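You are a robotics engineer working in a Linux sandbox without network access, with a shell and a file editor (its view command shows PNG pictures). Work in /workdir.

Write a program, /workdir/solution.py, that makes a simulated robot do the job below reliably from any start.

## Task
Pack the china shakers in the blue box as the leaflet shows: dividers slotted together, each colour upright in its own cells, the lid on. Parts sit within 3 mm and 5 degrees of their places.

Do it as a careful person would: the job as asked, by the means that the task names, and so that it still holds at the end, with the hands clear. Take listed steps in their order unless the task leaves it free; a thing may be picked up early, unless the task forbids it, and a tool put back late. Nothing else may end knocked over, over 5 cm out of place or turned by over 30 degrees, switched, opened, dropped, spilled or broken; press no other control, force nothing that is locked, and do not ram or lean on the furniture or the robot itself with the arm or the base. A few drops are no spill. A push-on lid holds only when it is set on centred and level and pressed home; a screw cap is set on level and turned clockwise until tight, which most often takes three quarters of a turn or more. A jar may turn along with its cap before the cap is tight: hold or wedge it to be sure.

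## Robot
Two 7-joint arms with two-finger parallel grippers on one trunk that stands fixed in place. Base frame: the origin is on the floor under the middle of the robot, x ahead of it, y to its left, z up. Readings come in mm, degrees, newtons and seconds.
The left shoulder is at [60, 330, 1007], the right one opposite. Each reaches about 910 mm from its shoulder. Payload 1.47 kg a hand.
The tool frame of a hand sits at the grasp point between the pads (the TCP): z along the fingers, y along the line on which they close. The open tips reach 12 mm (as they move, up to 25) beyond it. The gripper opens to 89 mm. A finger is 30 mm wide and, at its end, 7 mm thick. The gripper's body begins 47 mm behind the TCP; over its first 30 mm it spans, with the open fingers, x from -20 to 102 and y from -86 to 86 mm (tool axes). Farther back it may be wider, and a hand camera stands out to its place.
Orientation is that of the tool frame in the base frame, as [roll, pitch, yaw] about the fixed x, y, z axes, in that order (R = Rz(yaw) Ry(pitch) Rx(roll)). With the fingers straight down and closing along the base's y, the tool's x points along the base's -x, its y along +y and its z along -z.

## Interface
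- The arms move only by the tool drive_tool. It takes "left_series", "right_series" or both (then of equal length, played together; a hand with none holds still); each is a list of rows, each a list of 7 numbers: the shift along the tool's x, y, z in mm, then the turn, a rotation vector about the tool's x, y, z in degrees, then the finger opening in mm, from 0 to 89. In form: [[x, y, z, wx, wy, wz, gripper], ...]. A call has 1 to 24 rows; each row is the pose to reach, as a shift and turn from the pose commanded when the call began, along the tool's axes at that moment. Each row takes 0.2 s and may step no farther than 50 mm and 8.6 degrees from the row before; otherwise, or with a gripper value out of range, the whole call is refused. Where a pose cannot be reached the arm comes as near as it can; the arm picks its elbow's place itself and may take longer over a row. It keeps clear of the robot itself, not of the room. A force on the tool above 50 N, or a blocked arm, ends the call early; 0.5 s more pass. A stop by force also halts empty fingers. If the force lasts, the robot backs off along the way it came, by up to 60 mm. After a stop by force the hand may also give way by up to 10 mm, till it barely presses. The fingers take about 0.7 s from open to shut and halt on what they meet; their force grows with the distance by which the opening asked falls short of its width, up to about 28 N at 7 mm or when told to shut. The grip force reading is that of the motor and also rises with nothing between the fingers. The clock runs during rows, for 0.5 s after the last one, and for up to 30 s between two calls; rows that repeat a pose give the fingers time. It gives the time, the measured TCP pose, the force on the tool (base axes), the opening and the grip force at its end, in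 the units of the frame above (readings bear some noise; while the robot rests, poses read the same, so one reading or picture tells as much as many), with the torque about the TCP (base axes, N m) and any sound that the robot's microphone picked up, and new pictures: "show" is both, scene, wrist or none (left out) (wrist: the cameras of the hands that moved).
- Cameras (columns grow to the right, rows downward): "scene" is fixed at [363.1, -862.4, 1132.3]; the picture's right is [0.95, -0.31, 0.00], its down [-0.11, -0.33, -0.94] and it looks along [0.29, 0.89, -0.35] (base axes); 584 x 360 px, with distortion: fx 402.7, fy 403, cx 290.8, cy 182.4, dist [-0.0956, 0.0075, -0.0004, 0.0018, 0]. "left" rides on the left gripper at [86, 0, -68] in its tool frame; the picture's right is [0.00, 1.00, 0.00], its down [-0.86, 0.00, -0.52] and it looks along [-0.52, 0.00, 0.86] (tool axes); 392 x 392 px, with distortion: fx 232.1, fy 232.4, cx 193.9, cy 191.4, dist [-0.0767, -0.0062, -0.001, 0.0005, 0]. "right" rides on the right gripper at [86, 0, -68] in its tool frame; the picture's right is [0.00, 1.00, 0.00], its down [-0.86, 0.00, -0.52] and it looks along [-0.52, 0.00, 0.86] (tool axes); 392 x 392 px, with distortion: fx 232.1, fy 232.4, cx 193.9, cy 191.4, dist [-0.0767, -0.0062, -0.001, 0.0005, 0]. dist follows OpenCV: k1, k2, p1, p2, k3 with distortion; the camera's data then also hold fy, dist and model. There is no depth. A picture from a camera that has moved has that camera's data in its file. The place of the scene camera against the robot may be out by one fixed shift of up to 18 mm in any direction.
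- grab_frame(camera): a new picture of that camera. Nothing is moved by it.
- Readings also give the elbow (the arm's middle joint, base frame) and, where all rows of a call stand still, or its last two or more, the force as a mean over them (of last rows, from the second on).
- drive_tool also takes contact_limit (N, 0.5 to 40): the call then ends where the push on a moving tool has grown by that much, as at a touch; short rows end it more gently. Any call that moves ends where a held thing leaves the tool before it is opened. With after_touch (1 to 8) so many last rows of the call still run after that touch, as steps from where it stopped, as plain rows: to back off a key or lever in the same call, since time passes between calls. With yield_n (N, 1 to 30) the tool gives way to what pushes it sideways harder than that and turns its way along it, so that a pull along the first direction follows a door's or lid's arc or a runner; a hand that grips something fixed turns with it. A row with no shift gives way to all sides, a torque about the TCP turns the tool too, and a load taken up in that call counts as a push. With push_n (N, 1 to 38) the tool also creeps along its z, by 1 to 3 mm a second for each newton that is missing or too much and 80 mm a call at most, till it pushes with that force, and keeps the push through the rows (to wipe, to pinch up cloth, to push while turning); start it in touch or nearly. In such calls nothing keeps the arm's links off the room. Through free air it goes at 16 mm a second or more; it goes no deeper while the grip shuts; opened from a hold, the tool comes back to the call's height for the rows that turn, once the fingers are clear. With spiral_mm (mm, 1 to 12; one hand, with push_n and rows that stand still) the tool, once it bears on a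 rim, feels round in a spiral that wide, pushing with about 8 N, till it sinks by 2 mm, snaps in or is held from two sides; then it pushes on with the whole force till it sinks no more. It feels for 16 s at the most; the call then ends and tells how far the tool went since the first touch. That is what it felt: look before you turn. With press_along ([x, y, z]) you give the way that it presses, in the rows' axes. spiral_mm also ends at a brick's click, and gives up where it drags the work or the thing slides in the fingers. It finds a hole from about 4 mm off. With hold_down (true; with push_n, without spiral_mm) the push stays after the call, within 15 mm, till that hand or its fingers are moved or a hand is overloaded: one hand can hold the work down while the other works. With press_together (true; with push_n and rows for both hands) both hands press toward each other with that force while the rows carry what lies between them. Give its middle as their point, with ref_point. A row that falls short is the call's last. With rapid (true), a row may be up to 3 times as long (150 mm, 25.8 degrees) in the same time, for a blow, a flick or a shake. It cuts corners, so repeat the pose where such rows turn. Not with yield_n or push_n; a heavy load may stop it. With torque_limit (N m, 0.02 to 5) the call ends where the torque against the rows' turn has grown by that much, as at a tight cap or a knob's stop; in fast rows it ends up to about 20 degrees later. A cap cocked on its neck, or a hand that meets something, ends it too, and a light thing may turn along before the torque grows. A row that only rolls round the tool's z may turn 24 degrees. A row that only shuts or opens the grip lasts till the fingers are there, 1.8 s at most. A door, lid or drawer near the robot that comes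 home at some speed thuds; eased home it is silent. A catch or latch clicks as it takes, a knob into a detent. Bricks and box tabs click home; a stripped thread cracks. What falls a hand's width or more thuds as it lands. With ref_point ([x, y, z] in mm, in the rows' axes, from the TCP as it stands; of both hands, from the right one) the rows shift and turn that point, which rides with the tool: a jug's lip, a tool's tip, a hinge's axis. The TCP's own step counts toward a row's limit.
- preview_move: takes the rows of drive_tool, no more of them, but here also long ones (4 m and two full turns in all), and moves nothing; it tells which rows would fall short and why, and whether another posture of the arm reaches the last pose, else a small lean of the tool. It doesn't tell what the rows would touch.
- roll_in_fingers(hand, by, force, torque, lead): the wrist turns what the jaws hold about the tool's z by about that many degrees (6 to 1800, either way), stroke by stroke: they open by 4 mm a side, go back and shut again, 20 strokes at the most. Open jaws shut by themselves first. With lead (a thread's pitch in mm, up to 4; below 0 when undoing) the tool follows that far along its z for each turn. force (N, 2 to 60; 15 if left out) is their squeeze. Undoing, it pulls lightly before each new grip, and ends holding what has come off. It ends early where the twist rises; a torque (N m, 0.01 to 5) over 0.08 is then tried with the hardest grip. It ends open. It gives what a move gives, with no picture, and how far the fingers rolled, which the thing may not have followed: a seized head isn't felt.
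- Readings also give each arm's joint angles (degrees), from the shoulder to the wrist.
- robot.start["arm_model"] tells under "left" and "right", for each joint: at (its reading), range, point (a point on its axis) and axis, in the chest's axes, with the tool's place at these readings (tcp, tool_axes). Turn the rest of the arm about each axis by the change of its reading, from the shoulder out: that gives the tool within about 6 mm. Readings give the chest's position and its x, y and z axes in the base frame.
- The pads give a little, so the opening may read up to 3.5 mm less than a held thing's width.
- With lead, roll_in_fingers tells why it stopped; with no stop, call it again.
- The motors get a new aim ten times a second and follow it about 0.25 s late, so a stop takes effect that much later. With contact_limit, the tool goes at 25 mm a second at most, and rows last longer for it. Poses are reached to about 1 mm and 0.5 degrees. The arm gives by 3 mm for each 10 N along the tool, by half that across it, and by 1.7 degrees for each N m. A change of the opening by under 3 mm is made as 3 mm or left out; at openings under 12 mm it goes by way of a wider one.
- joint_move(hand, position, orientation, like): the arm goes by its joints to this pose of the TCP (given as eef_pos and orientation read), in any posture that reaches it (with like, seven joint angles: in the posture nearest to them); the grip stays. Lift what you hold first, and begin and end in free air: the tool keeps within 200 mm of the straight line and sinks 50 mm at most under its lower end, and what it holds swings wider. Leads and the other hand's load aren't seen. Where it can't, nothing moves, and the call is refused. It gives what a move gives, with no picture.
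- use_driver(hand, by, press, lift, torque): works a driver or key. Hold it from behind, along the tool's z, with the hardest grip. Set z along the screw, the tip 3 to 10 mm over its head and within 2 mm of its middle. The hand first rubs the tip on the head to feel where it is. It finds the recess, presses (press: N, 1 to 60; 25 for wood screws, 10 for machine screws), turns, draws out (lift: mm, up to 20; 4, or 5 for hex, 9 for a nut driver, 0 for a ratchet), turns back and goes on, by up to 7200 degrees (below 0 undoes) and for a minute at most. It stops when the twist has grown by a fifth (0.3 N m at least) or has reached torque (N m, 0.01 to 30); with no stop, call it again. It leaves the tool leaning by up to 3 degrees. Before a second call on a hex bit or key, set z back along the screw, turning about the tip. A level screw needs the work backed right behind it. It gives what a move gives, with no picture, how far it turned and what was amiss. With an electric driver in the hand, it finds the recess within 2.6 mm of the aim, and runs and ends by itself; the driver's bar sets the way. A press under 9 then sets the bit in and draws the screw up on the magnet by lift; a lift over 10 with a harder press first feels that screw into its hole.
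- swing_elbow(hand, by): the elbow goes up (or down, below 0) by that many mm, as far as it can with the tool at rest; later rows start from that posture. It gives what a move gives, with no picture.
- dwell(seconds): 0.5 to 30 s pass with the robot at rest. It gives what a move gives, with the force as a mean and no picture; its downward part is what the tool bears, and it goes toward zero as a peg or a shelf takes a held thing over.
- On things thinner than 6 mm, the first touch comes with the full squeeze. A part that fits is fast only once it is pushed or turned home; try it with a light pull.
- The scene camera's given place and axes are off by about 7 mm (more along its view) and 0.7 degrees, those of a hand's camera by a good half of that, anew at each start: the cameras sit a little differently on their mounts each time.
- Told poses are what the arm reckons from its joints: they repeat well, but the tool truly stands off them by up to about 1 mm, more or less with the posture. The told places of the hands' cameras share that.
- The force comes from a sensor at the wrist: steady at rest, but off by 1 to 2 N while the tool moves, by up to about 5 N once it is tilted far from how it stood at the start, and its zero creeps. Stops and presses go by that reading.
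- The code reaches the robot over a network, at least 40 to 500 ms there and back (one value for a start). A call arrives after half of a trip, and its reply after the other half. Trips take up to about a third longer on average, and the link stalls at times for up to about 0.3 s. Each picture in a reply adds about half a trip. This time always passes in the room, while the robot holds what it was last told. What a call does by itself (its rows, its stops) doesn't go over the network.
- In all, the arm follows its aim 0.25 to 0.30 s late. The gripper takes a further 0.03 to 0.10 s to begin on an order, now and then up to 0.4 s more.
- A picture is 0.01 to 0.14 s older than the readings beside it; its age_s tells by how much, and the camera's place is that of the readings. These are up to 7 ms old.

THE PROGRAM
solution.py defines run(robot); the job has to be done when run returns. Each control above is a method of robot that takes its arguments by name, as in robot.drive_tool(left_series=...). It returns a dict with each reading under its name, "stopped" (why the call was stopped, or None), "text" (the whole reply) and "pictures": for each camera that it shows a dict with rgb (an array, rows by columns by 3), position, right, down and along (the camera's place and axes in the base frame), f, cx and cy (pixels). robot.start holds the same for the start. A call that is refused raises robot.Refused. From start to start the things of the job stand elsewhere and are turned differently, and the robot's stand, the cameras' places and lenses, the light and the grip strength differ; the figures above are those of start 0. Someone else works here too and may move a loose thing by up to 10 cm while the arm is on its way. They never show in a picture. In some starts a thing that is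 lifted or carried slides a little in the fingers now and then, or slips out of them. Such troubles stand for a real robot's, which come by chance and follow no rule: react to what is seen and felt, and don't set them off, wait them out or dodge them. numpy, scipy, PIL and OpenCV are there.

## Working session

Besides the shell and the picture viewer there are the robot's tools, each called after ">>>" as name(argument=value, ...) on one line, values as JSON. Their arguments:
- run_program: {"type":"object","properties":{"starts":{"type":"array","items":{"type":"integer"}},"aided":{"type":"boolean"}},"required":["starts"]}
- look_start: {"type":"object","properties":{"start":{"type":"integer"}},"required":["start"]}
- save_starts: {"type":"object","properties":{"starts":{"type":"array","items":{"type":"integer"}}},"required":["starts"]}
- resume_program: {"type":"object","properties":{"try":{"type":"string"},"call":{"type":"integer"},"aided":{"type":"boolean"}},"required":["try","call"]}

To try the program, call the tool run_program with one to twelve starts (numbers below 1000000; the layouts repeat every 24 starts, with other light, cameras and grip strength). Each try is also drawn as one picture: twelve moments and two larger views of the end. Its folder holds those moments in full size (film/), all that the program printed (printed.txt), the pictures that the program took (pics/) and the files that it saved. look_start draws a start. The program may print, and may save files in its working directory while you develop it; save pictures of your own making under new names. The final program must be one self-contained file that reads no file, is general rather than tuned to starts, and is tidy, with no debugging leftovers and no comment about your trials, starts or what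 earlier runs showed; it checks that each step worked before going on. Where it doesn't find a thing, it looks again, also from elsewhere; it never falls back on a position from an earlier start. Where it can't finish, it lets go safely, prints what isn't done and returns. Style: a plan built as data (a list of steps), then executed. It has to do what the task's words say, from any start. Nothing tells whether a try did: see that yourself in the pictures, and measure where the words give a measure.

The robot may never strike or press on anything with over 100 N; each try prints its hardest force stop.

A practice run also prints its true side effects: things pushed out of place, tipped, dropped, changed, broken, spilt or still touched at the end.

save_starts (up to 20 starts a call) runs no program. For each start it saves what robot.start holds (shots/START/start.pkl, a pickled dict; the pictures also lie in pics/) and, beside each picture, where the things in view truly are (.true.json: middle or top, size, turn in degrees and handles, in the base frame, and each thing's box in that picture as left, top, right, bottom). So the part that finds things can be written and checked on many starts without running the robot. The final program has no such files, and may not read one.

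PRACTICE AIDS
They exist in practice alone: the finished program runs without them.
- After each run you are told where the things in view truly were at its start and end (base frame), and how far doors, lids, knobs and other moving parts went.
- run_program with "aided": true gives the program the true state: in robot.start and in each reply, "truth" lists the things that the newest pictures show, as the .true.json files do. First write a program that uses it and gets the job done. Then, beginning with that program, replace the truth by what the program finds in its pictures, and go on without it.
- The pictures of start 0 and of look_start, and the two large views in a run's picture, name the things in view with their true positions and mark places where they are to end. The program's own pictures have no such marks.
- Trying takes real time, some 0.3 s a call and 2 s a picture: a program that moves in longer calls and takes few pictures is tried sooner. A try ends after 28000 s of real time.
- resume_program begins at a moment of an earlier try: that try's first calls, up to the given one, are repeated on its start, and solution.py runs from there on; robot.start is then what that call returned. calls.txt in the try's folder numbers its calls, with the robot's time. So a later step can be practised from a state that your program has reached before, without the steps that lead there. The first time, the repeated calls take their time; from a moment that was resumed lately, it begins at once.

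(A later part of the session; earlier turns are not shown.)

View /workdir/v/a.png

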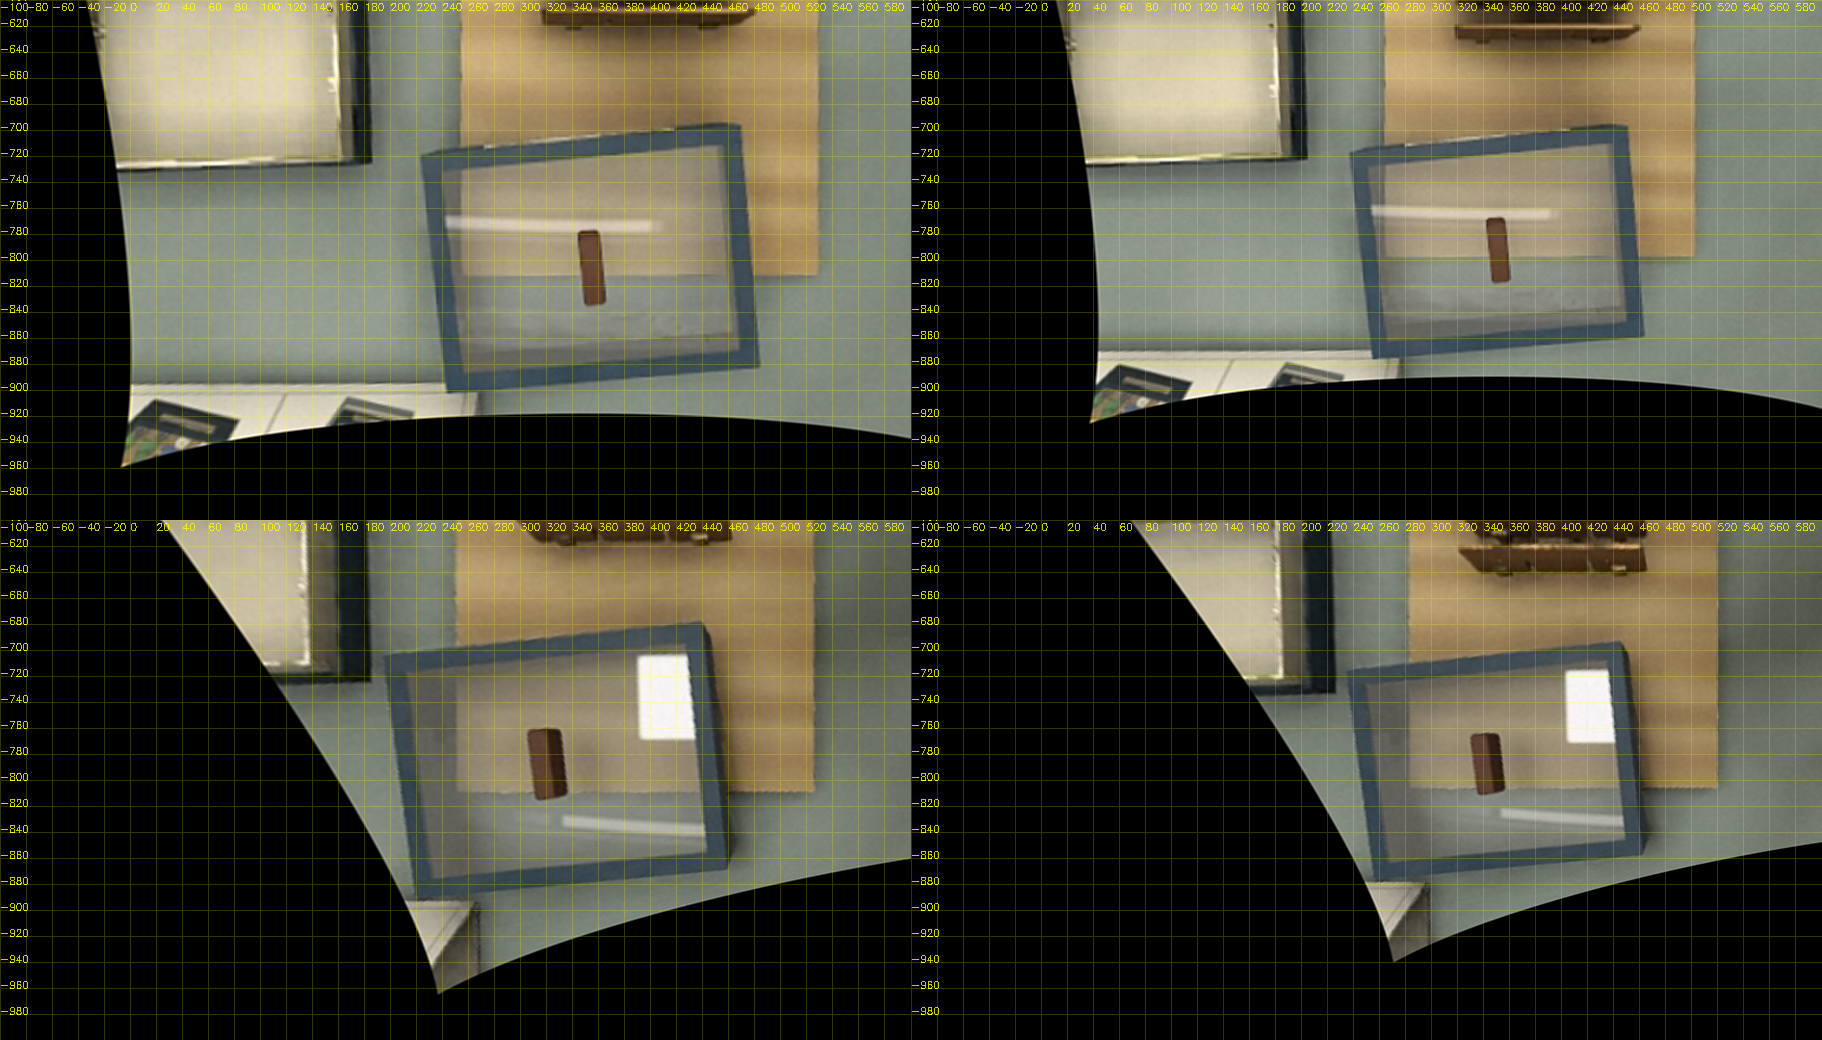

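```bash
cd /workdir; ls; ls dev; wc -l dev/*.py; cat dev/p1_geometry.py
```

```text
dev
lib.py
meas.py
pics
runs
shots
solution.py
start0
t.py
t2.py
v
v.py
p1_geometry.py
p2_view.py
p3_hand.py
p4_table.py
p5_fit.py
p6_shapes.py
x1.py
x2.py
x3.py
xlib.py
  214 dev/p1_geometry.py
  120 dev/p2_view.py
  183 dev/p3_hand.py
   72 dev/p4_table.py
  161 dev/p5_fit.py
   52 dev/p6_shapes.py
   47 dev/x1.py
   70 dev/x2.py
   19 dev/x3.py
   51 dev/xlib.py
  989 total
import functools
import itertools
from collections import namedtuple

import cv2
import numpy as np
from scipy import ndimage
from scipy.spatial import ConvexHull
from scipy.spatial.transform import Rotation

inv = np.linalg.inv
norm = np.linalg.norm
UP = np.array([0.0, 0.0, 1.0])


class Trouble(Exception):
    """A step did not go as planned."""


# --------------------------------------------------------------------------
# Poses: 4 x 4 matrices in mm, angles in degrees
# --------------------------------------------------------------------------

def frame(axes=np.eye(3), origin=(0, 0, 0)):
    pose = np.eye(4)
    pose[:3, :3], pose[:3, 3] = axes, origin
    return pose


def shift(x=0.0, y=0.0, z=0.0):
    return frame(origin=(x, y, z))


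def turn(x=0.0, y=0.0, z=0.0):
    return frame(Rotation.from_rotvec([x, y, z], degrees=True).as_matrix())


def apply(pose, points):
    return np.asarray(points, float) @ pose[:3, :3].T + pose[:3, 3]


def turn_of(pose):
    return Rotation.from_matrix(pose[:3, :3]).as_rotvec(degrees=True)


def unit(vectors):
    return vectors / np.maximum(norm(vectors, axis=-1, keepdims=True), 1e-9)


def wrap(angle):
    return (angle + 180) % 360 - 180


def bearing(vector):
    return np.degrees(np.arctan2(vector[1], vector[0]))


def polar(angle, length=1.0):
    return length * np.array([np.cos(np.radians(angle)), np.sin(np.radians(angle))])


def angle_between(a, b):
    return np.degrees(np.arccos(np.clip(unit(a) @ unit(b), -1, 1)))


def tipping(axis):
    """The least turn that takes the vertical to this axis."""
    hinge = np.cross(UP, axis)
    return turn(*unit(hinge) * angle_between(UP, axis))


def raised(pose, height):
    return shift(z=height) @ pose


def apart(a, b):
    """Distance and angle between two poses."""
    return norm(a[:3, 3] - b[:3, 3]), norm(turn_of(inv(a) @ b))


def corners(low, high):
    return np.array(list(itertools.product(*zip(low, high))), float)


# --------------------------------------------------------------------------
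# Shapes: each gives distances, what it hides, and the outline to look for
# --------------------------------------------------------------------------

Outline = namedtuple('Outline', 'points tangents inward tones')


class Blocks:
    """A shape made of blocks.  Each edge is (from, to, way into its face,
    normal of that face, normal of the next face if only seen as a silhouette, tone)."""

    def __init__(self, blocks, edges=(), spacing=5.0):
        self.low, self.high = (np.array(side, float) for side in zip(*blocks))
        self.middle = (self.low.min(0) + self.high.max(0)) / 2
        self.radius = norm(self.high.max(0) - self.middle)
        rows, self.tones = [], []
        for start, end, inward, facing, beyond, tone in edges:
            count = max(2, int(norm(end - start) / spacing))
            for part in (np.arange(count) + 0.5) / count:
                rows.append([start + part * (end - start), unit(end - start), inward, facing, beyond])
                self.tones.append(tone)
        self.edges, self.tones = np.array(rows, float).reshape(-1, 5, 3), np.array(self.tones)

    def distance(self, points):
        beyond = np.maximum(self.low - points[:, None], points[:, None] - self.high)
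        return (norm(np.maximum(beyond, 0), axis=2) + np.minimum(beyond.max(2), 0)).min(1)

    def hides(self, points, eye):
        rays = points - eye
        rays = np.where(np.abs(rays) < 1e-6, 1e-6, rays)[:, None]
        a, b = (self.low + 0.2 - eye) / rays, (self.high - 0.2 - eye) / rays
        enter, leave = np.minimum(a, b).max(2), np.maximum(a, b).min(2)
        return ((enter < leave) & (enter < 1) & (leave > 0)).any(1)

    def outline(self, eye):
        points, tangents, inward, facing, beyond = self.edges.transpose(1, 0, 2)
        sight = unit(eye - points)
        seen = ((sight * facing).sum(1) > 0.1) & ((sight * beyond).sum(1) <= 0)
        seen[seen] = ~self.hides(points[seen] + 0.3 * facing[seen], eye)
        return Outline(points[seen], tangents[seen], inward[seen], self.tones[seen])

    def skin(self, spacing):
        return np.vstack([hull_points(corners(low, high), spacing) for low, high in zip(self.low, self.high)])


def face_edges(low, high, axis, side, tone, silhouette=True, hole=False):
    """The four edges of one face of a block, or of a hole in a face."""
    axes, ends = np.eye(3), np.array([low, high], float)
    edges = []
    for across, end in itertools.product([k for k in range(3) if k != axis], (0, 1)):
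        start, stop = ends.copy()
        start[axis] = stop[axis] = ends[side, axis]
        start[across] = stop[across] = ends[end, across]
        outward = axes[across] * (2 * end - 1)
        edges.append((start, stop, outward if hole else -outward, axes[axis] * (2 * side - 1),
                      outward * silhouette, tone))
    return edges


def block_edges(low, high, tone):
    return [edge for axis in range(3) for side in (0, 1) for edge in face_edges(low, high, axis, side, tone)]


def hull_points(eight, spacing):
    """Points all over the faces of a six-sided body."""
    body = eight.reshape(2, 2, 2, 3)
    counts = [2 + int(norm(np.diff(body, axis=k), axis=-1).max() / spacing) for k in range(3)]
    grid = np.stack(np.meshgrid(*[np.linspace(0, 1, n) for n in counts], indexing='ij'), -1).reshape(-1, 3)
    grid = grid[((grid == 0) | (grid == 1)).any(1)]
    a, b, c = np.stack([1 - grid, grid], -1).transpose(1, 0, 2)
    return np.einsum('ni,nj,nk,ijkd->nd', a, b, c, body)


class Turned:
    """A shape that is round about its z, given by (height, radius) from the foot up."""

    def __init__(self, tone, profile):
        self.tone = tone
        self.z, self.r = np.array(profile, float).T
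        self.height = self.z[-1]
        self.middle = UP * self.height / 2
        self.radius = np.hypot(self.r, self.z - self.height / 2).max()
        slopes = unit(np.stack([np.diff(self.z), -np.diff(self.r)], 1))
        self.normals = np.vstack([[0, -1], slopes, [0, 1]])

    def width_at(self, z):
        return np.interp(z, self.z, self.r)

    def distance(self, points):
        z = points[..., 2]
        side = np.hypot(points[..., 0], points[..., 1]) - self.width_at(z)
        end = np.maximum(-z, z - self.height)
        return np.hypot(np.maximum(side, 0), np.maximum(end, 0)) + np.minimum(np.maximum(side, end), 0)

    def pierced(self, points, eye, beyond):
        rays = unit(points - eye)
        depths = (rays @ (self.middle - eye))[:, None] + np.linspace(-self.radius, self.radius, 41)
        inside = self.distance(eye + depths[..., None] * rays[:, None]) < -0.3
        return (inside & (beyond | (depths < norm(points - eye, axis=1)[:, None]))).any(1)

    def hides(self, points, eye):
        return self.pierced(points, eye, False)

    def outline(self, eye):
        far, towards = max(np.hypot(*eye[:2]), 1e-6), np.arctan2(eye[1], eye[0])
        rows = []
        ring = np.radians(np.arange(4, 360, 8)) + towards
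        for k, (z, r) in enumerate(zip(self.z, self.r)):
            below, above = self.normals[k], self.normals[k + 1]
            sight = np.stack([far * np.cos(ring - towards) - r, np.full(len(ring), eye[2] - z)], 1)
            if below[0] * above[1] > below[1] * above[0]:
                rim = (sight @ below) * (sight @ above) < 0
                rows += [(a, r, z, 1, 0, 0, *unit(below + above)) for a in ring[rim]]
            if k + 1 < len(self.z):
                cosine = (r - above[1] * (eye[2] - z) / above[0]) / far
                heights = np.arange(z + 1, self.z[k + 1] - 0.5, 2.0) if abs(cosine) < 1 else ()
                rows += [(towards + side * np.arccos(cosine), self.width_at(h), h, 0, -above[1], above[0], *above)
                         for h in heights for side in (-1, 1)]
        a, r, z, t_round, t_out, t_up, n_out, n_up = np.array(rows).reshape(-1, 8).T[..., None]
        out = np.hstack([np.cos(a), np.sin(a), 0 * a])
        points = r * out + z * UP
        tangents = t_round * np.cross(UP, out) + t_out * out + t_up * UP
        seen = ~self.pierced(points, eye, True)
        return Outline(points[seen], tangents[seen], -(n_out * out + n_up * UP)[seen],
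                       np.full(seen.sum(), self.tone))

    def skin(self, spacing):
        heights = np.union1d(self.z, np.arange(0, self.height, spacing))
        ring = np.linspace(0, 2 * np.pi, int(120 / spacing), endpoint=False)
        return np.array([(r * np.cos(a), r * np.sin(a), z) for z, r in zip(heights, self.width_at(heights)) for a in ring])
```

```bash
cd /workdir; cat dev/p2_view.py dev/p3_hand.py
```

```text
# --------------------------------------------------------------------------
# Pictures
# --------------------------------------------------------------------------

TABLE = 740.0
MOUNT = shift(86.5, 0, -67.8) @ turn(y=-31.13) @ turn(z=90)

# Ranges of brightness, green against red and blue against green, measured against the table top.
TONES = {
    'table': ((-0.5, 0.5), (-0.04, 0.04), (-0.06, 0.06)),
    'red': ((-1.6, 0.4), (-3.0, -0.62), (-0.52, 0.2)),
    'yellow': ((-1.0, 0.7), (-0.48, -0.1), (-3.0, -0.66)),
    'blue': ((-1.15, 0.4), (-0.3, 0.45), (0.26, 2.0)),
    'green': ((-1.5, 0.3), (-0.1, 2.0), (-2.0, -0.22)),
    'white': ((-0.25, 2.0), (-0.2, -0.05), (-0.17, 0.14)),
    'black': ((-4.0, -0.42), (-0.42, 0.03), (-0.42, 0.18)),
    'cream': ((-0.5, 2.0), (-0.18, -0.06), (-0.2, -0.03)),
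    'pale': ((-0.6, 2.0), (-0.22, -0.02), (-0.22, 0.1)),
    'navy': ((-4.0, -0.45), (0.06, 0.8), (0.04, 0.42)),
    'wood': ((-2.5, 0.5), (-0.55, -0.2), (-0.68, -0.17)),
    'card': ((-2.5, -0.4), (-0.58, -0.22), (-0.7, -0.17)),
    'tab': ((-2.0, -0.3), (-0.75, -0.3), (-0.22, 0.05)),
}


def camera_pose(picture):
    axes = np.array([picture['right'], picture['down'], picture['along']], float).T
    return frame(Rotation.from_matrix(axes).as_matrix(), picture['position'])


def sample(image, pixels):
    """The image's values at pixel places of any shape."""
    flat = pixels.reshape(-1, 2).astype(np.float32)
    padded = np.vstack([flat, np.zeros((256 - len(flat) % 256, 2), np.float32)]).reshape(-1, 256, 2)
    values = cv2.remap(image, padded, None, cv2.INTER_LINEAR, borderValue=0)
    return values.reshape(-1, *image.shape[2:])[:len(flat)].reshape(pixels.shape[:-1] + image.shape[2:])


def shades(rgb, blur):
    """Brightness, green against red, and blue against green, as logarithms."""
    red, green, blue = np.log(cv2.GaussianBlur(rgb, (0, 0), blur) + 4).transpose(2, 0, 1)
    return np.dstack([(red + green + blue) / 3, green - red, blue - green])


class Lens:
    def __init__(self, picture):
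        self.focal = np.array([picture['f'], picture.get('fy', picture['f'])])
        self.centre = np.array([picture['cx'], picture['cy']])
        self.distortion = picture.get('dist', np.zeros(5))
        self.size = picture['rgb'].shape[:2]

    def project(self, points):
        """Pixel places of points given in the camera's frame; far outside for those behind it."""
        flat = points[..., :2] / np.maximum(points[..., 2:], 1e-3)
        flat = flat / np.maximum(norm(flat, axis=-1, keepdims=True) / 1.65, 1)
        x, y = flat[..., 0], flat[..., 1]
        k1, k2, p1, p2, k3 = self.distortion
        r2 = x * x + y * y
        scale = 1 + r2 * (k1 + r2 * (k2 + r2 * k3))
        bent = np.stack([x * scale + 2 * p1 * x * y + p2 * (r2 + 2 * x * x),
                         y * scale + 2 * p2 * x * y + p1 * (r2 + 2 * y * y)], -1)
        return np.where(points[..., 2:] > 5, bent * self.focal + self.centre, -1000.0)


class View:
    """One picture of a hand's camera."""

    def __init__(self, hand, picture):
        self.hand, self.gap = hand, hand.gap
        self.told = camera_pose(picture)
        self.tool = self.told @ inv(MOUNT)
        self.rgb = picture['rgb'].astype(np.float32)
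        self.open = hand.open_field()
        self.shades = (shades(self.rgb, 0.7) - self.table_shade()).astype(np.float32)
        self.tones = {}

    def table_shade(self):
        """The table top's colour, which all others are measured against: a little greener than the gripper."""
        smooth = shades(self.rgb, 1.5)
        housing = np.median(smooth[-12:-2, 150:-150].reshape(-1, 3), axis=0)
        shade = self.hand.table_shade
        if shade is None:
            shade = np.array([4.85, housing[1] + 0.08, -0.035])
        pixels = smooth[::3, ::3][self.open[::3, ::3] > 0]
        pixels = pixels[np.abs(pixels[:, 0] - 4.85) < 0.55]
        for width in (0.04, 0.035, 0.025, 0.025):
            alike = pixels[norm((pixels[:, 1:] - shade[1:]) * (1, 0.6), axis=1) < width]
            if len(alike) < 250:
                return shade
            shade = np.median(alike, axis=0)
        self.hand.table_shade = shade
        return shade

    @property
    def pose(self):
        return self.told @ self.hand.fix

    @property
    def eye(self):
        return self.pose[:3, 3]

    def project(self, points):
        return self.hand.lens.project(apply(inv(self.pose), points))

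    def shows(self, points):
        return sample(self.open, self.project(points)) > 0.99

    def tone(self, name):
        """How well each pixel has this tone, from 0 to 1."""
        if name not in self.tones:
            low, high = np.array(TONES[name], np.float32).T
            soft = np.minimum((high - low) / 2, (0.2, 0.08, 0.08)).astype(np.float32)
            within = np.minimum(self.shades - low, high - self.shades) / soft + 0.5
            self.tones[name] = within.clip(0, 1).min(2)
        return self.tones[name]

    def tone_at(self, name, points):
        return sample(self.tone(name), self.project(points))


# --------------------------------------------------------------------------
# The hands
# --------------------------------------------------------------------------

FINGERS_DOWN = turn(x=180)
WRIST_BEHIND, WRIST_OFFSET, ARM_SPAN = 247.0, 76.0, 641.0
MAX_SPIN = 160.0


def tool_pose(position, yaw, lean=(0, 0)):
    """Fingers down, camera towards `yaw`, then tipped so that they point towards `lean` (x, y degrees)."""
    return shift(*position) @ turn(lean[1], -lean[0]) @ turn(z=yaw) @ FINGERS_DOWN


def lean_and_yaw(pose):
    tipped = tipping(-pose[:3, 2])
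    x, y, _ = turn_of(tipped)
    return np.array([-y, x]), bearing(tipped[:3, :3].T @ pose[:3, 0])


def tip_depth(gap):
    """How far the finger tips reach beyond the TCP."""
    return np.sqrt(55.0 ** 2 - (gap / 2 - 9) ** 2) - 30


def gripper_parts(gap):
    """The gripper as six-sided bodies in the tool frame: fingers and housing first, then the rest."""
    def body(low, high):
        return np.array([(level[0][i], level[1][j], level[2]) for i in (0, 1) for j in (0, 1) for level in (low, high)], float)
    g, tip = gap / 2, tip_depth(gap)
    finger = [corners((-15, g, tip - 10), (15, g + 7, tip)),
              corners((-15, g, tip - 46), (15, g + 14, tip - 10)),
              body(((-14, 14), (g + 1, g + 17), tip - 42), ((-14, 14), (min(g + 1, 30), g + 53 - g / 6), tip - 72)),
              corners((-10, 45, tip - 90), (10, g + 53 - g / 6, tip - 72))]
    housing = body(((-21, 31), (-54, 54), -47), ((-38, 38), (-52, 52), -155))
    return finger + [part * (1, -1, 1) for part in finger] + [housing], [
        corners((72, -16, -103), (112, 16, -66)), corners((-57, -20, -123), (-30, 20, -83)),
        body(((70, 90), (-6, 6), -90), ((30, 50), (-6, 6), -130)), corners((-40, -50, -290), (40, 50, -155))]


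@functools.lru_cache(None)
def gripper_skin(gap):
    near, rest = gripper_parts(gap)
    return np.vstack([hull_points(part, 6 if part[:, 2].max() > -30 else 16) for part in near + rest])


class Hand:
    """One arm with its gripper and camera."""

    def __init__(self, robot, side):
        self.robot, self.side = robot, side
        start = robot.start
        chest = frame(np.array(start['chest axes']).T, start['chest position'])
        self.shoulder = apply(chest, start['arm_model'][side]['point'][0])
        self.sense = np.sign(start['arm_model'][side]['axis'][0][2])
        self.bias = np.zeros(3)
        self.read(start)
        self.order = min(self.gap, 89.0)
        self.lens = Lens(start['pictures'][side])
        self.fix = np.eye(4)
        self.table_shade = None
        self.load, self.grip = None, None

    def over(self, heading, distance, height, spin=0.0, lean=0.0):
        """A pose given from the shoulder, the fingers leaning away from it."""
        position = np.r_[self.shoulder[:2] + polar(heading, distance), TABLE + height]
        return tool_pose(position, heading + spin, polar(heading, lean))

    @property
    def rest(self):
        return self.over(12 * np.sign(self.shoulder[1]), 350, 310)

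    def read(self, reply):
        side = self.side
        axes = Rotation.from_euler('xyz', reply[side + '_orientation'], degrees=True).as_matrix()
        self.pose = frame(axes, reply[side + '_eef_pos'] + self.bias)
        self.gap = reply[side + '_finger_gap']
        self.force = np.array(reply[side + '_ft_force'])
        self.joints = reply[side + '_joint angles']
        self.reply = reply

    def open_field(self):
        """Where the gripper does not block the camera's picture."""
        field = np.zeros(self.lens.size, np.uint8)
        field[:] = 1
        for part in gripper_parts(np.clip(self.gap, 0, 89))[0]:
            pixels = self.lens.project(apply(inv(MOUNT @ self.fix), hull_points(part, 8)))
            cv2.fillConvexPoly(field, cv2.convexHull(pixels[pixels[:, 0] > -999].astype(np.int32)), 0)
        return cv2.erode(field, np.ones((9, 9), np.uint8), borderValue=0).astype(np.float32)

    def nudge(self, twist):
        """Correct the camera's place on its mount."""
        self.fix = self.fix @ shift(*twist[:3]) @ turn(*twist[3:])

    def look(self):
        """Take a picture; from then on the tool's place is reckoned as the camera's is."""
        view = View(self, self.robot.grab_frame(camera=self.side)['pictures'][self.side])
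        self.bias = self.bias + view.tool[:3, 3] - self.pose[:3, 3]
        self.pose = view.tool
        return view

    def wrist(self, pose):
        """Where the wrist's centre is with the arm as little stretched as it can be."""
        back = apply(pose, (0, 0, -WRIST_BEHIND))
        home = self.shoulder - back
        return back + WRIST_OFFSET * unit(home - pose[:3, 2] * (home @ pose[:3, 2]))

    def slack(self, pose):
        """Millimetres of reach to spare."""
        return ARM_SPAN - norm(self.wrist(pose) - self.shoulder)

    def spin(self, pose):
        """The tool's yaw against the arm's own direction: about what the last joint has to turn."""
        return wrap(lean_and_yaw(pose)[1] - bearing(pose[:3, 3] - self.shoulder))

    def reaches(self, pose, spare=0.0):
        return (self.slack(pose) >= spare and abs(self.spin(pose)) <= MAX_SPIN
                and norm(self.wrist(pose) - self.shoulder) > 230)

    def way(self, start, goal, step=48.0, twist=8.0):
        """Poses along a straight line, turning the way that the last joint allows."""
        ends = []
        for pose in (start, goal):
            ends.append(np.r_[pose[:3, 3], lean_and_yaw(pose)[0], self.spin(pose) + bearing(pose[:3, 3] - self.shoulder)])
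        change = ends[1] - ends[0]
        if abs(wrap(change[5])) < 20:
            change[5] = wrap(change[5])
        count = int(np.ceil(max(norm(change[:3]) / step, norm(change[3:]) / twist, 1)))
        states = ends[0] + np.outer(np.arange(1, count + 1) / count, change)
        return [tool_pose(state[:3], state[5], state[3:5]) for state in states]

    def route(self, goals, step=48.0, twist=8.0):
        return [pose for a, b in zip([self.pose] + goals, goals) for pose in self.way(a, b, step, twist)]

    def rows(self, start, poses):
        steps = [inv(start) @ pose for pose in poses]
        return [[float(value) for value in (*step[:3, 3], *turn_of(step), self.order)] for step in steps]

    def drive(self, poses, **options):
        """Play the poses; tells why the arm was stopped, if it was."""
        start = self.pose
        while poses:
            count = min(len(poses), 24)
            while count > 1 and max(apart(start, pose)[1] for pose in poses[:count]) > 165:
                count -= 1
            self.read(self.robot.drive_tool(**{self.side + '_series': self.rows(start, poses[:count])}, **options))
            if self.reply['stopped']:
                return self.reply['stopped']
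            start, poses = poses[count - 1], poses[count:]
            if poses and (apart(start, self.pose)[0] > 10 or apart(start, self.pose)[1] > 5):
                return 'fell short'
        return None

    def move(self, *goals, step=48.0, gap=None):
        """Go through free air, and check the arrival."""
        if gap is not None:
            self.order = float(gap)
        stopped = self.drive(self.route(list(goals), step) + [goals[-1]])
        distance, angle = apart(self.pose, goals[-1])
        if stopped or distance > 6 or angle > 3:
            raise Trouble(f'the {self.side} hand did not arrive ({stopped or f"{distance:.0f} mm, {angle:.0f} degrees off"})')

    def settle(self, goal, within=0.3, angle=0.15):
        """Take out what is left of the error of a move."""
        for _ in range(3):
            off = apart(self.pose, goal)
            if off[0] <= within and off[1] <= angle:
                break
            self.move(goal)

    def open_to(self, gap):
        self.order = float(gap)
        self.drive([self.pose])

    def repose(self, goal):
        """Go to a pose by the joints, into the plain elbow-up posture."""
        heading = bearing(goal[:3, 3] - self.shoulder)
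        like = [self.sense * heading, 10, 0, 95, 0, 75, -self.sense * self.spin(goal)]
        angles = Rotation.from_matrix(goal[:3, :3]).as_euler('xyz', degrees=True)
        self.read(self.robot.joint_move(hand=self.side, position=goal[:3, 3].tolist(), orientation=angles.tolist(),
                                        like=[float(angle) for angle in like]))
```

```bash
cd /workdir; cat dev/p4_table.py dev/p5_fit.py dev/p6_shapes.py
```

```text
# --------------------------------------------------------------------------
# The table
# --------------------------------------------------------------------------

class Region:
    """The convex hull of points on the floor plan."""

    def __init__(self, points):
        self.sides = ConvexHull(points[:, :2]).equations

    def depth(self, points):
        """How far inside the points lie."""
        return -(points[..., :2] @ self.sides[:, :2].T + self.sides[:, 2]).max(-1)


class Table:
    """What the pictures so far tell of the table top, on a grid."""

    STEP = 10.0

    def __init__(self, hands):
        self.shoulders = np.array([hand.shoulder for hand in hands])
        x, y = np.meshgrid(np.arange(0, 1100, self.STEP), np.arange(-1000, 1100, self.STEP), indexing='ij')
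        self.grid = np.dstack([x, y, np.full(x.shape, TABLE)])
        self.seen, self.bare = np.zeros(x.shape), np.zeros(x.shape)
        self.sights = []
        self.top = self.room = None

    def add(self, view):
        seen = view.shows(self.grid) & (norm(self.grid - view.eye, axis=2) < 750)
        self.seen += seen
        self.bare += seen * view.tone_at('table', self.grid)
        self.sights.append(unit(view.eye - self.grid) * (seen & (norm(self.grid - view.eye, axis=2) < 500))[..., None])
        patches, count = ndimage.label(ndimage.binary_opening(self.bare > 0.45 * self.seen))
        sizes = np.bincount(patches.ravel())
        top = (patches > 0) & (sizes[patches] > 60)
        if top.any():
            self.top = Region(self.grid[top])
            self.room = Region(np.vstack([self.grid[top], self.shoulders * (0, 1.5, 0)]))

    def wanted(self):
        """Places in reach that are not known to be empty, how much each is wanted, and from where it was seen."""
        inside = self.top.depth(self.grid)
        near = norm(self.grid[..., None, :2] - self.shoulders[:, :2], axis=-1).min(-1) < 880
        sights = np.array(self.sights)
        count = sights.any(-1).sum(0)
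        empty = self.bare > 0.7 * self.seen
        need = np.where(inside > 15, np.where(empty, 0.4 * (count < 2), 0.75 ** count * (count < 6)),
                        (inside > -100) * (self.seen == 0))
        chosen = (need > 0) & near
        chosen[::2], chosen[:, ::2] = False, False
        return self.grid[chosen], need[chosen], sights[:, chosen]


def gain(hand, pose, field, places, need, sights):
    """How much new a picture from this pose would tell of these places."""
    camera = pose @ MOUNT
    rays = camera[:3, 3] - places
    shown = sample(field, hand.lens.project(apply(inv(camera), places + 20 * UP))) * (norm(rays, axis=1) < 480)
    novelty = np.degrees(np.arccos((sights * unit(rays)).sum(-1).max(0).clip(-1, 1))).clip(0, 35) / 35
    return (shown * need * novelty).sum()


def lookouts(hand, table):
    """Poses high over the table, clear of whatever stands around it."""
    side = np.sign(hand.shoulder[1])
    poses = [hand.over(side * heading, distance, 290, spin, lean) for heading in range(-36, 61, 12)
             for distance in (420, 500, 580, 660) for spin in (-100, 0, 100) for lean in (5, 20, 35)]
    return [pose for pose in poses if hand.reaches(pose, 10) and table.room.depth(pose[:3, 3]) > 170
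            and side * pose[1, 3] > -100]


# --------------------------------------------------------------------------
# Fitting shapes to pictures
# --------------------------------------------------------------------------

# For each kind of edge: the tone on its inner side, and whether that side is the lighter (1) or darker (-1) one.
EDGES = {'rim': ('pale', 1), 'crest': ('wood', 1), 'card': ('wood', -1), 'top': ('wood', 0), 'navy': ('navy', 0), 'tab': ('tab', 0),
         'red': ('red', 0), 'yellow': ('yellow', 0), 'blue': ('blue', 0), 'green': ('green', 0),
         'white': ('white', 0), 'black': ('black', -1), 'finger': ('black', -1)}

Trace = namedtuple('Trace', 'thing view points normals places scores')


class Thing:
    def __init__(self, name, shape, pose):
        self.name, self.shape, self.pose = name, shape, pose

    @property
    def middle(self):
        return apply(self.pose, self.shape.middle)

    @property
    def tilt(self):
        return angle_between(self.pose[:3, 2], UP)

    def at(self, pose):
        return Thing(self.name, self.shape, pose)

    def distance(self, points):
        return self.shape.distance(apply(inv(self.pose), points))

    def hides(self, points, eye):
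        rays = unit(points - eye)
        hidden = norm(np.cross(rays, self.middle - eye), axis=1) < self.shape.radius
        if hidden.any():
            back = inv(self.pose)
            hidden[hidden] = self.shape.hides(apply(back, points[hidden]), apply(back, eye))
        return hidden

    def nudge(self, twist):
        """Shift, and turn about the middle, in the thing's own axes."""
        middle = self.shape.middle
        self.pose = self.pose @ shift(*middle + twist[:3]) @ turn(*twist[3:]) @ shift(*-middle)


def visible(points, view, others):
    seen = view.shows(points)
    for other in others:
        if seen.any():
            seen[seen] = ~other.hides(points[seen], view.eye)
    return seen


def trace(thing, view, others, reach):
    """The three likeliest edges across each point of the thing's outline, within `reach` pixels."""
    outline = thing.shape.outline(apply(inv(thing.pose), view.eye))
    seen = np.ones(len(outline.points), bool)
    if others is not None:
        seen = visible(apply(thing.pose, outline.points), view, [other for other in others if other is not thing])
    if seen.sum() < 6:
        return None
    points, tangents, inward, kinds = (part[seen] for part in outline)
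    pixels, along, into = (view.project(apply(thing.pose, points + step)) for step in (0, tangents / 2, inward / 2))
    along = unit(along - pixels)
    normals = along[:, ::-1] * (1, -1)
    normals *= np.where((normals * (into - pixels)).sum(1, keepdims=True) < 0, -1, 1)
    offsets = np.arange(-reach - 3, reach + 3.1, 0.5)
    grid = (pixels[:, None, None] + normals[:, None, None] * offsets[:, None, None]
            + along[:, None, None] * np.array([[-1], [0], [1]]))
    slopes = ndimage.gaussian_filter1d(sample(view.rgb, grid).mean(2), 1.3, axis=1, order=1)
    contrast, lighter = norm(slopes, axis=2), slopes.sum(2)
    scores = contrast / (contrast + 4)
    for kind in set(kinds):
        tone, sign = EDGES[kind]
        rows = kinds == kind
        share = sample(view.tone(tone), grid[rows, :, 1])
        inner = np.maximum(np.roll(share, -2, 1), np.roll(share, -4, 1))
        outer = np.minimum(np.roll(share, 3, 1), np.roll(share, 5, 1))
        scores[rows] *= (0.15 + 0.85 * inner) * (np.where(sign * lighter[rows] > 0, 1, 0.1) if sign else 1 - 0.6 * outer)
    scores *= (contrast > np.roll(contrast, 1, 1)) & (contrast >= np.roll(contrast, -1, 1)) & (np.abs(offsets) <= reach)
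    best = np.argsort(-scores, axis=1)[:, :3]
    before, peak, after = (np.take_along_axis(np.roll(contrast, k, 1), best, 1) for k in (1, 0, -1))
    exact = offsets[best] + 0.25 * np.clip((after - before) / np.maximum(2 * peak - before - after, 1e-6), -1, 1)
    return Trace(thing, view, points, normals, (normals * pixels).sum(1, keepdims=True) + exact,
                 np.take_along_axis(scores, best, 1))


def misses(found, spread):
    """For each point of a trace, the way in pixels to its edge, and that edge's weight."""
    pixels = found.view.project(apply(found.thing.pose, found.points))
    ways = found.places - (found.normals * pixels).sum(1, keepdims=True)
    weights = found.scores / (1 + (ways / spread) ** 2) ** 2
    best = weights.argmax(1)[:, None]
    return np.take_along_axis(ways, best, 1)[:, 0], np.take_along_axis(weights, best, 1)[:, 0]


def levers(found):
    """How each point's place across its edge changes with the thing's pose and with the camera's."""
    pose, camera = found.thing.pose, found.view.pose
    points = apply(inv(camera) @ pose, found.points)
    moved = found.view.hand.lens.project(points + 0.1 * np.vstack([np.zeros(3), np.eye(3)])[:, None])
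    slope = ((moved[1:] - moved[0]) * found.normals).sum(-1).T / 0.1
    own = slope @ camera[:3, :3].T @ pose[:3, :3]
    return (np.hstack([own, np.radians(np.cross(found.points - found.thing.shape.middle, own))]),
            -np.hstack([slope, np.radians(np.cross(points, slope))]))


def finger_marks(gap):
    """Edges of the wide open or shut fingers: they tell where the camera sits on its hand."""
    x, y, z = np.eye(3)
    lines = [((15, 2, 22.75), (15, 5.5, 22.75), -z), ((15, 6.07, 8), (15, 6.07, 21), -y),
             ((15, 7.5, 5.25), (15, 11.3, 5.25), -z), ((15, 11.77, -12), (15, 11.77, 4), -y)]
    if gap > 45:
        lines = [((-10, 0.16, 11), (10, 0.16, 11), y), ((15, 2.5, 10.65), (15, 6.5, 10.65), -z),
                 ((15, 7.56, -3), (15, 7.56, 10), -y), ((-15, 0.27, -25), (-15, 0.27, 5), y)]
    out = y * gap / 2 * (gap > 45)
    return Blocks([((0, 0, 50), (1, 1, 51))],
                  [((start + out) * mirror, (end + out) * mirror, inward * mirror, x, 0 * x, 'finger')
                   for start, end, inward in lines for mirror in ((1, 1, 1), (1, -1, 1))], 1.0)


def fit(freedom, views, others=(), reaches=(6, 3, 2), hands=()):
    """Move things, each by about its six `freedom` values, and the cameras of `hands`, till outlines lie on edges."""
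    movers = list(freedom) + list(hands)
    slots = {mover: np.arange(6 * k, 6 * k + 6) for k, mover in enumerate(movers)}
    stiffness = np.concatenate([freedom.get(mover, MOUNT_DOUBT) for mover in movers]) ** -2.0
    moved = np.zeros(len(stiffness))
    for hand in hands:
        moved[slots[hand]] = np.r_[hand.fix[:3, 3], turn_of(hand.fix)]
    for reach in reaches:
        traces = [trace(thing, view, others, reach) for thing in freedom for view in views]
        traces += [trace(Thing('fingers', finger_marks(view.gap), view.tool), view, None, reach)
                   for view in views if view.hand in hands and not 1 < view.gap < 88]
        traces = [found for found in traces if found]
        for spread in (reach, 0.7 * reach, 0.5 * reach, 0.5 * reach):
            normal, pull = np.diag(stiffness), -stiffness * moved
            for found in traces:
                ways, weights = misses(found, spread)
                weights = weights * min(1.0, np.sqrt(40 / len(ways)))
                parts = [(slots[mover], lever) for mover, lever in zip((found.thing, found.view.hand), levers(found))
                         if mover in slots]
                index, lever = (np.hstack(part) for part in zip(*parts))
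                normal[np.ix_(index, index)] += lever.T @ (lever * weights[:, None])
                pull[index] += lever.T @ (ways * weights)
            step = np.linalg.solve(normal, pull)
            moved += step
            for mover in movers:
                mover.nudge(step[slots[mover]])


def support(thing, views, others=()):
    """The share of the thing's outline that lies on fitting edges, and the number of points that tell so."""
    traces = [trace(thing, view, others, 2) for view in views]
    weights = np.concatenate([misses(found, 1.8)[1] for found in traces if found] or [[]])
    return (np.minimum(weights / 0.4, 1).mean() if len(weights) else 0.0), len(weights)


MOUNT_DOUBT = (4.0, 4.0, 4.0, 0.5, 0.5, 0.5)
ON_TABLE = (20.0, 20.0, 0.01, 0.001, 0.001, 10.0)
LOOSE = (20.0, 20.0, 10.0, 10.0, 10.0, 10.0)


# --------------------------------------------------------------------------
# The parts: each has its origin under its middle, x along its length and z up
# --------------------------------------------------------------------------

FLOOR, RIM, LEDGE, BOARD, PITCH = 4.0, 46.0, 26.0, 8.0, 49.0


def slab(x, y, bottom, top):
    return (-x, -y, bottom), (x, y, top)


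def walls(x, y, thickness, bottom, top):
    return [((-x, -y, bottom), (thickness - x, y, top)), ((x - thickness, -y, bottom), (x, y, top)),
            ((-x, -y, bottom), (x, thickness - y, top)), ((-x, y - thickness, bottom), (x, y, top))]


def box_shape():
    edges = face_edges(*slab(101.05, 77.05, 0, RIM), 2, 1, 'rim', silhouette=False)
    edges += face_edges(*slab(97.85, 73.85, 0, RIM), 2, 1, 'rim', silhouette=False, hole=True)
    edges += block_edges(*slab(104.7, 80.7, 0, LEDGE), 'navy')
    return Blocks(walls(101, 77, 3, 0, RIM) + walls(104.7, 80.7, 6, 0, LEDGE) + [slab(101, 77, 0, FLOOR)], edges)


def divider_shape(length, top_slots=()):
    x, y, z = np.eye(3)
    half = length / 2
    cuts = [2 - half] + [slot + side * 3.9 for slot in top_slots for side in (-1, 1)] + [half - 2]
    edges = []
    for side in (-y, y):
        for start, end in zip(cuts[::2], cuts[1::2]):
            ends = [1.5 * side + 40 * z + x * along for along in (start + 1, end - 1)]
            edges += [(*ends, -side, z, side, 'top'), (*ends, -side, z, -side, 'crest')]
        edges.append((1.5 * side - x * (half - 3), 1.5 * side + x * (half - 3), z, side, -z, 'card'))
        for end in (-x, x):
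            ends = [1.5 * side + half * end + z * height for height in (3, 37)]
            edges += [(*ends, -end, side, end, 'card'), (*ends, -side, end, side, 'card')]
    return Blocks([slab(half, 1.5, 0, 40)], edges, 3.0)


BOX = box_shape()
LONG = divider_shape(194, (-PITCH, 0, PITCH))
SHORT = divider_shape(146)
SHAKERS = {
    'red': Turned('red', [(0, 19), (32, 19), (42, 11.5), (58, 11.5), (62, 7.5)]),
    'yellow': Turned('yellow', [(0, 15.5), (8, 19), (27, 19), (44, 13), (58, 13.8), (62, 9)]),
    'blue': Turned('blue', [(0, 19), (5, 19), (7, 16), (53, 11.3), (58, 11.5), (62, 7.5)]),
    'green': Turned('green', [(0, 12.5), (14, 19.3), (26, 18), (44, 10), (58, 10.7), (62, 7)]),
    'white': Turned('white', [(0, 19), (5, 19), (7, 15), (58, 14.7), (62, 10)]),
    'black': Turned('black', [(0, 16), (20, 19), (44, 15), (58, 15.4), (62, 10.5)]),
}
```

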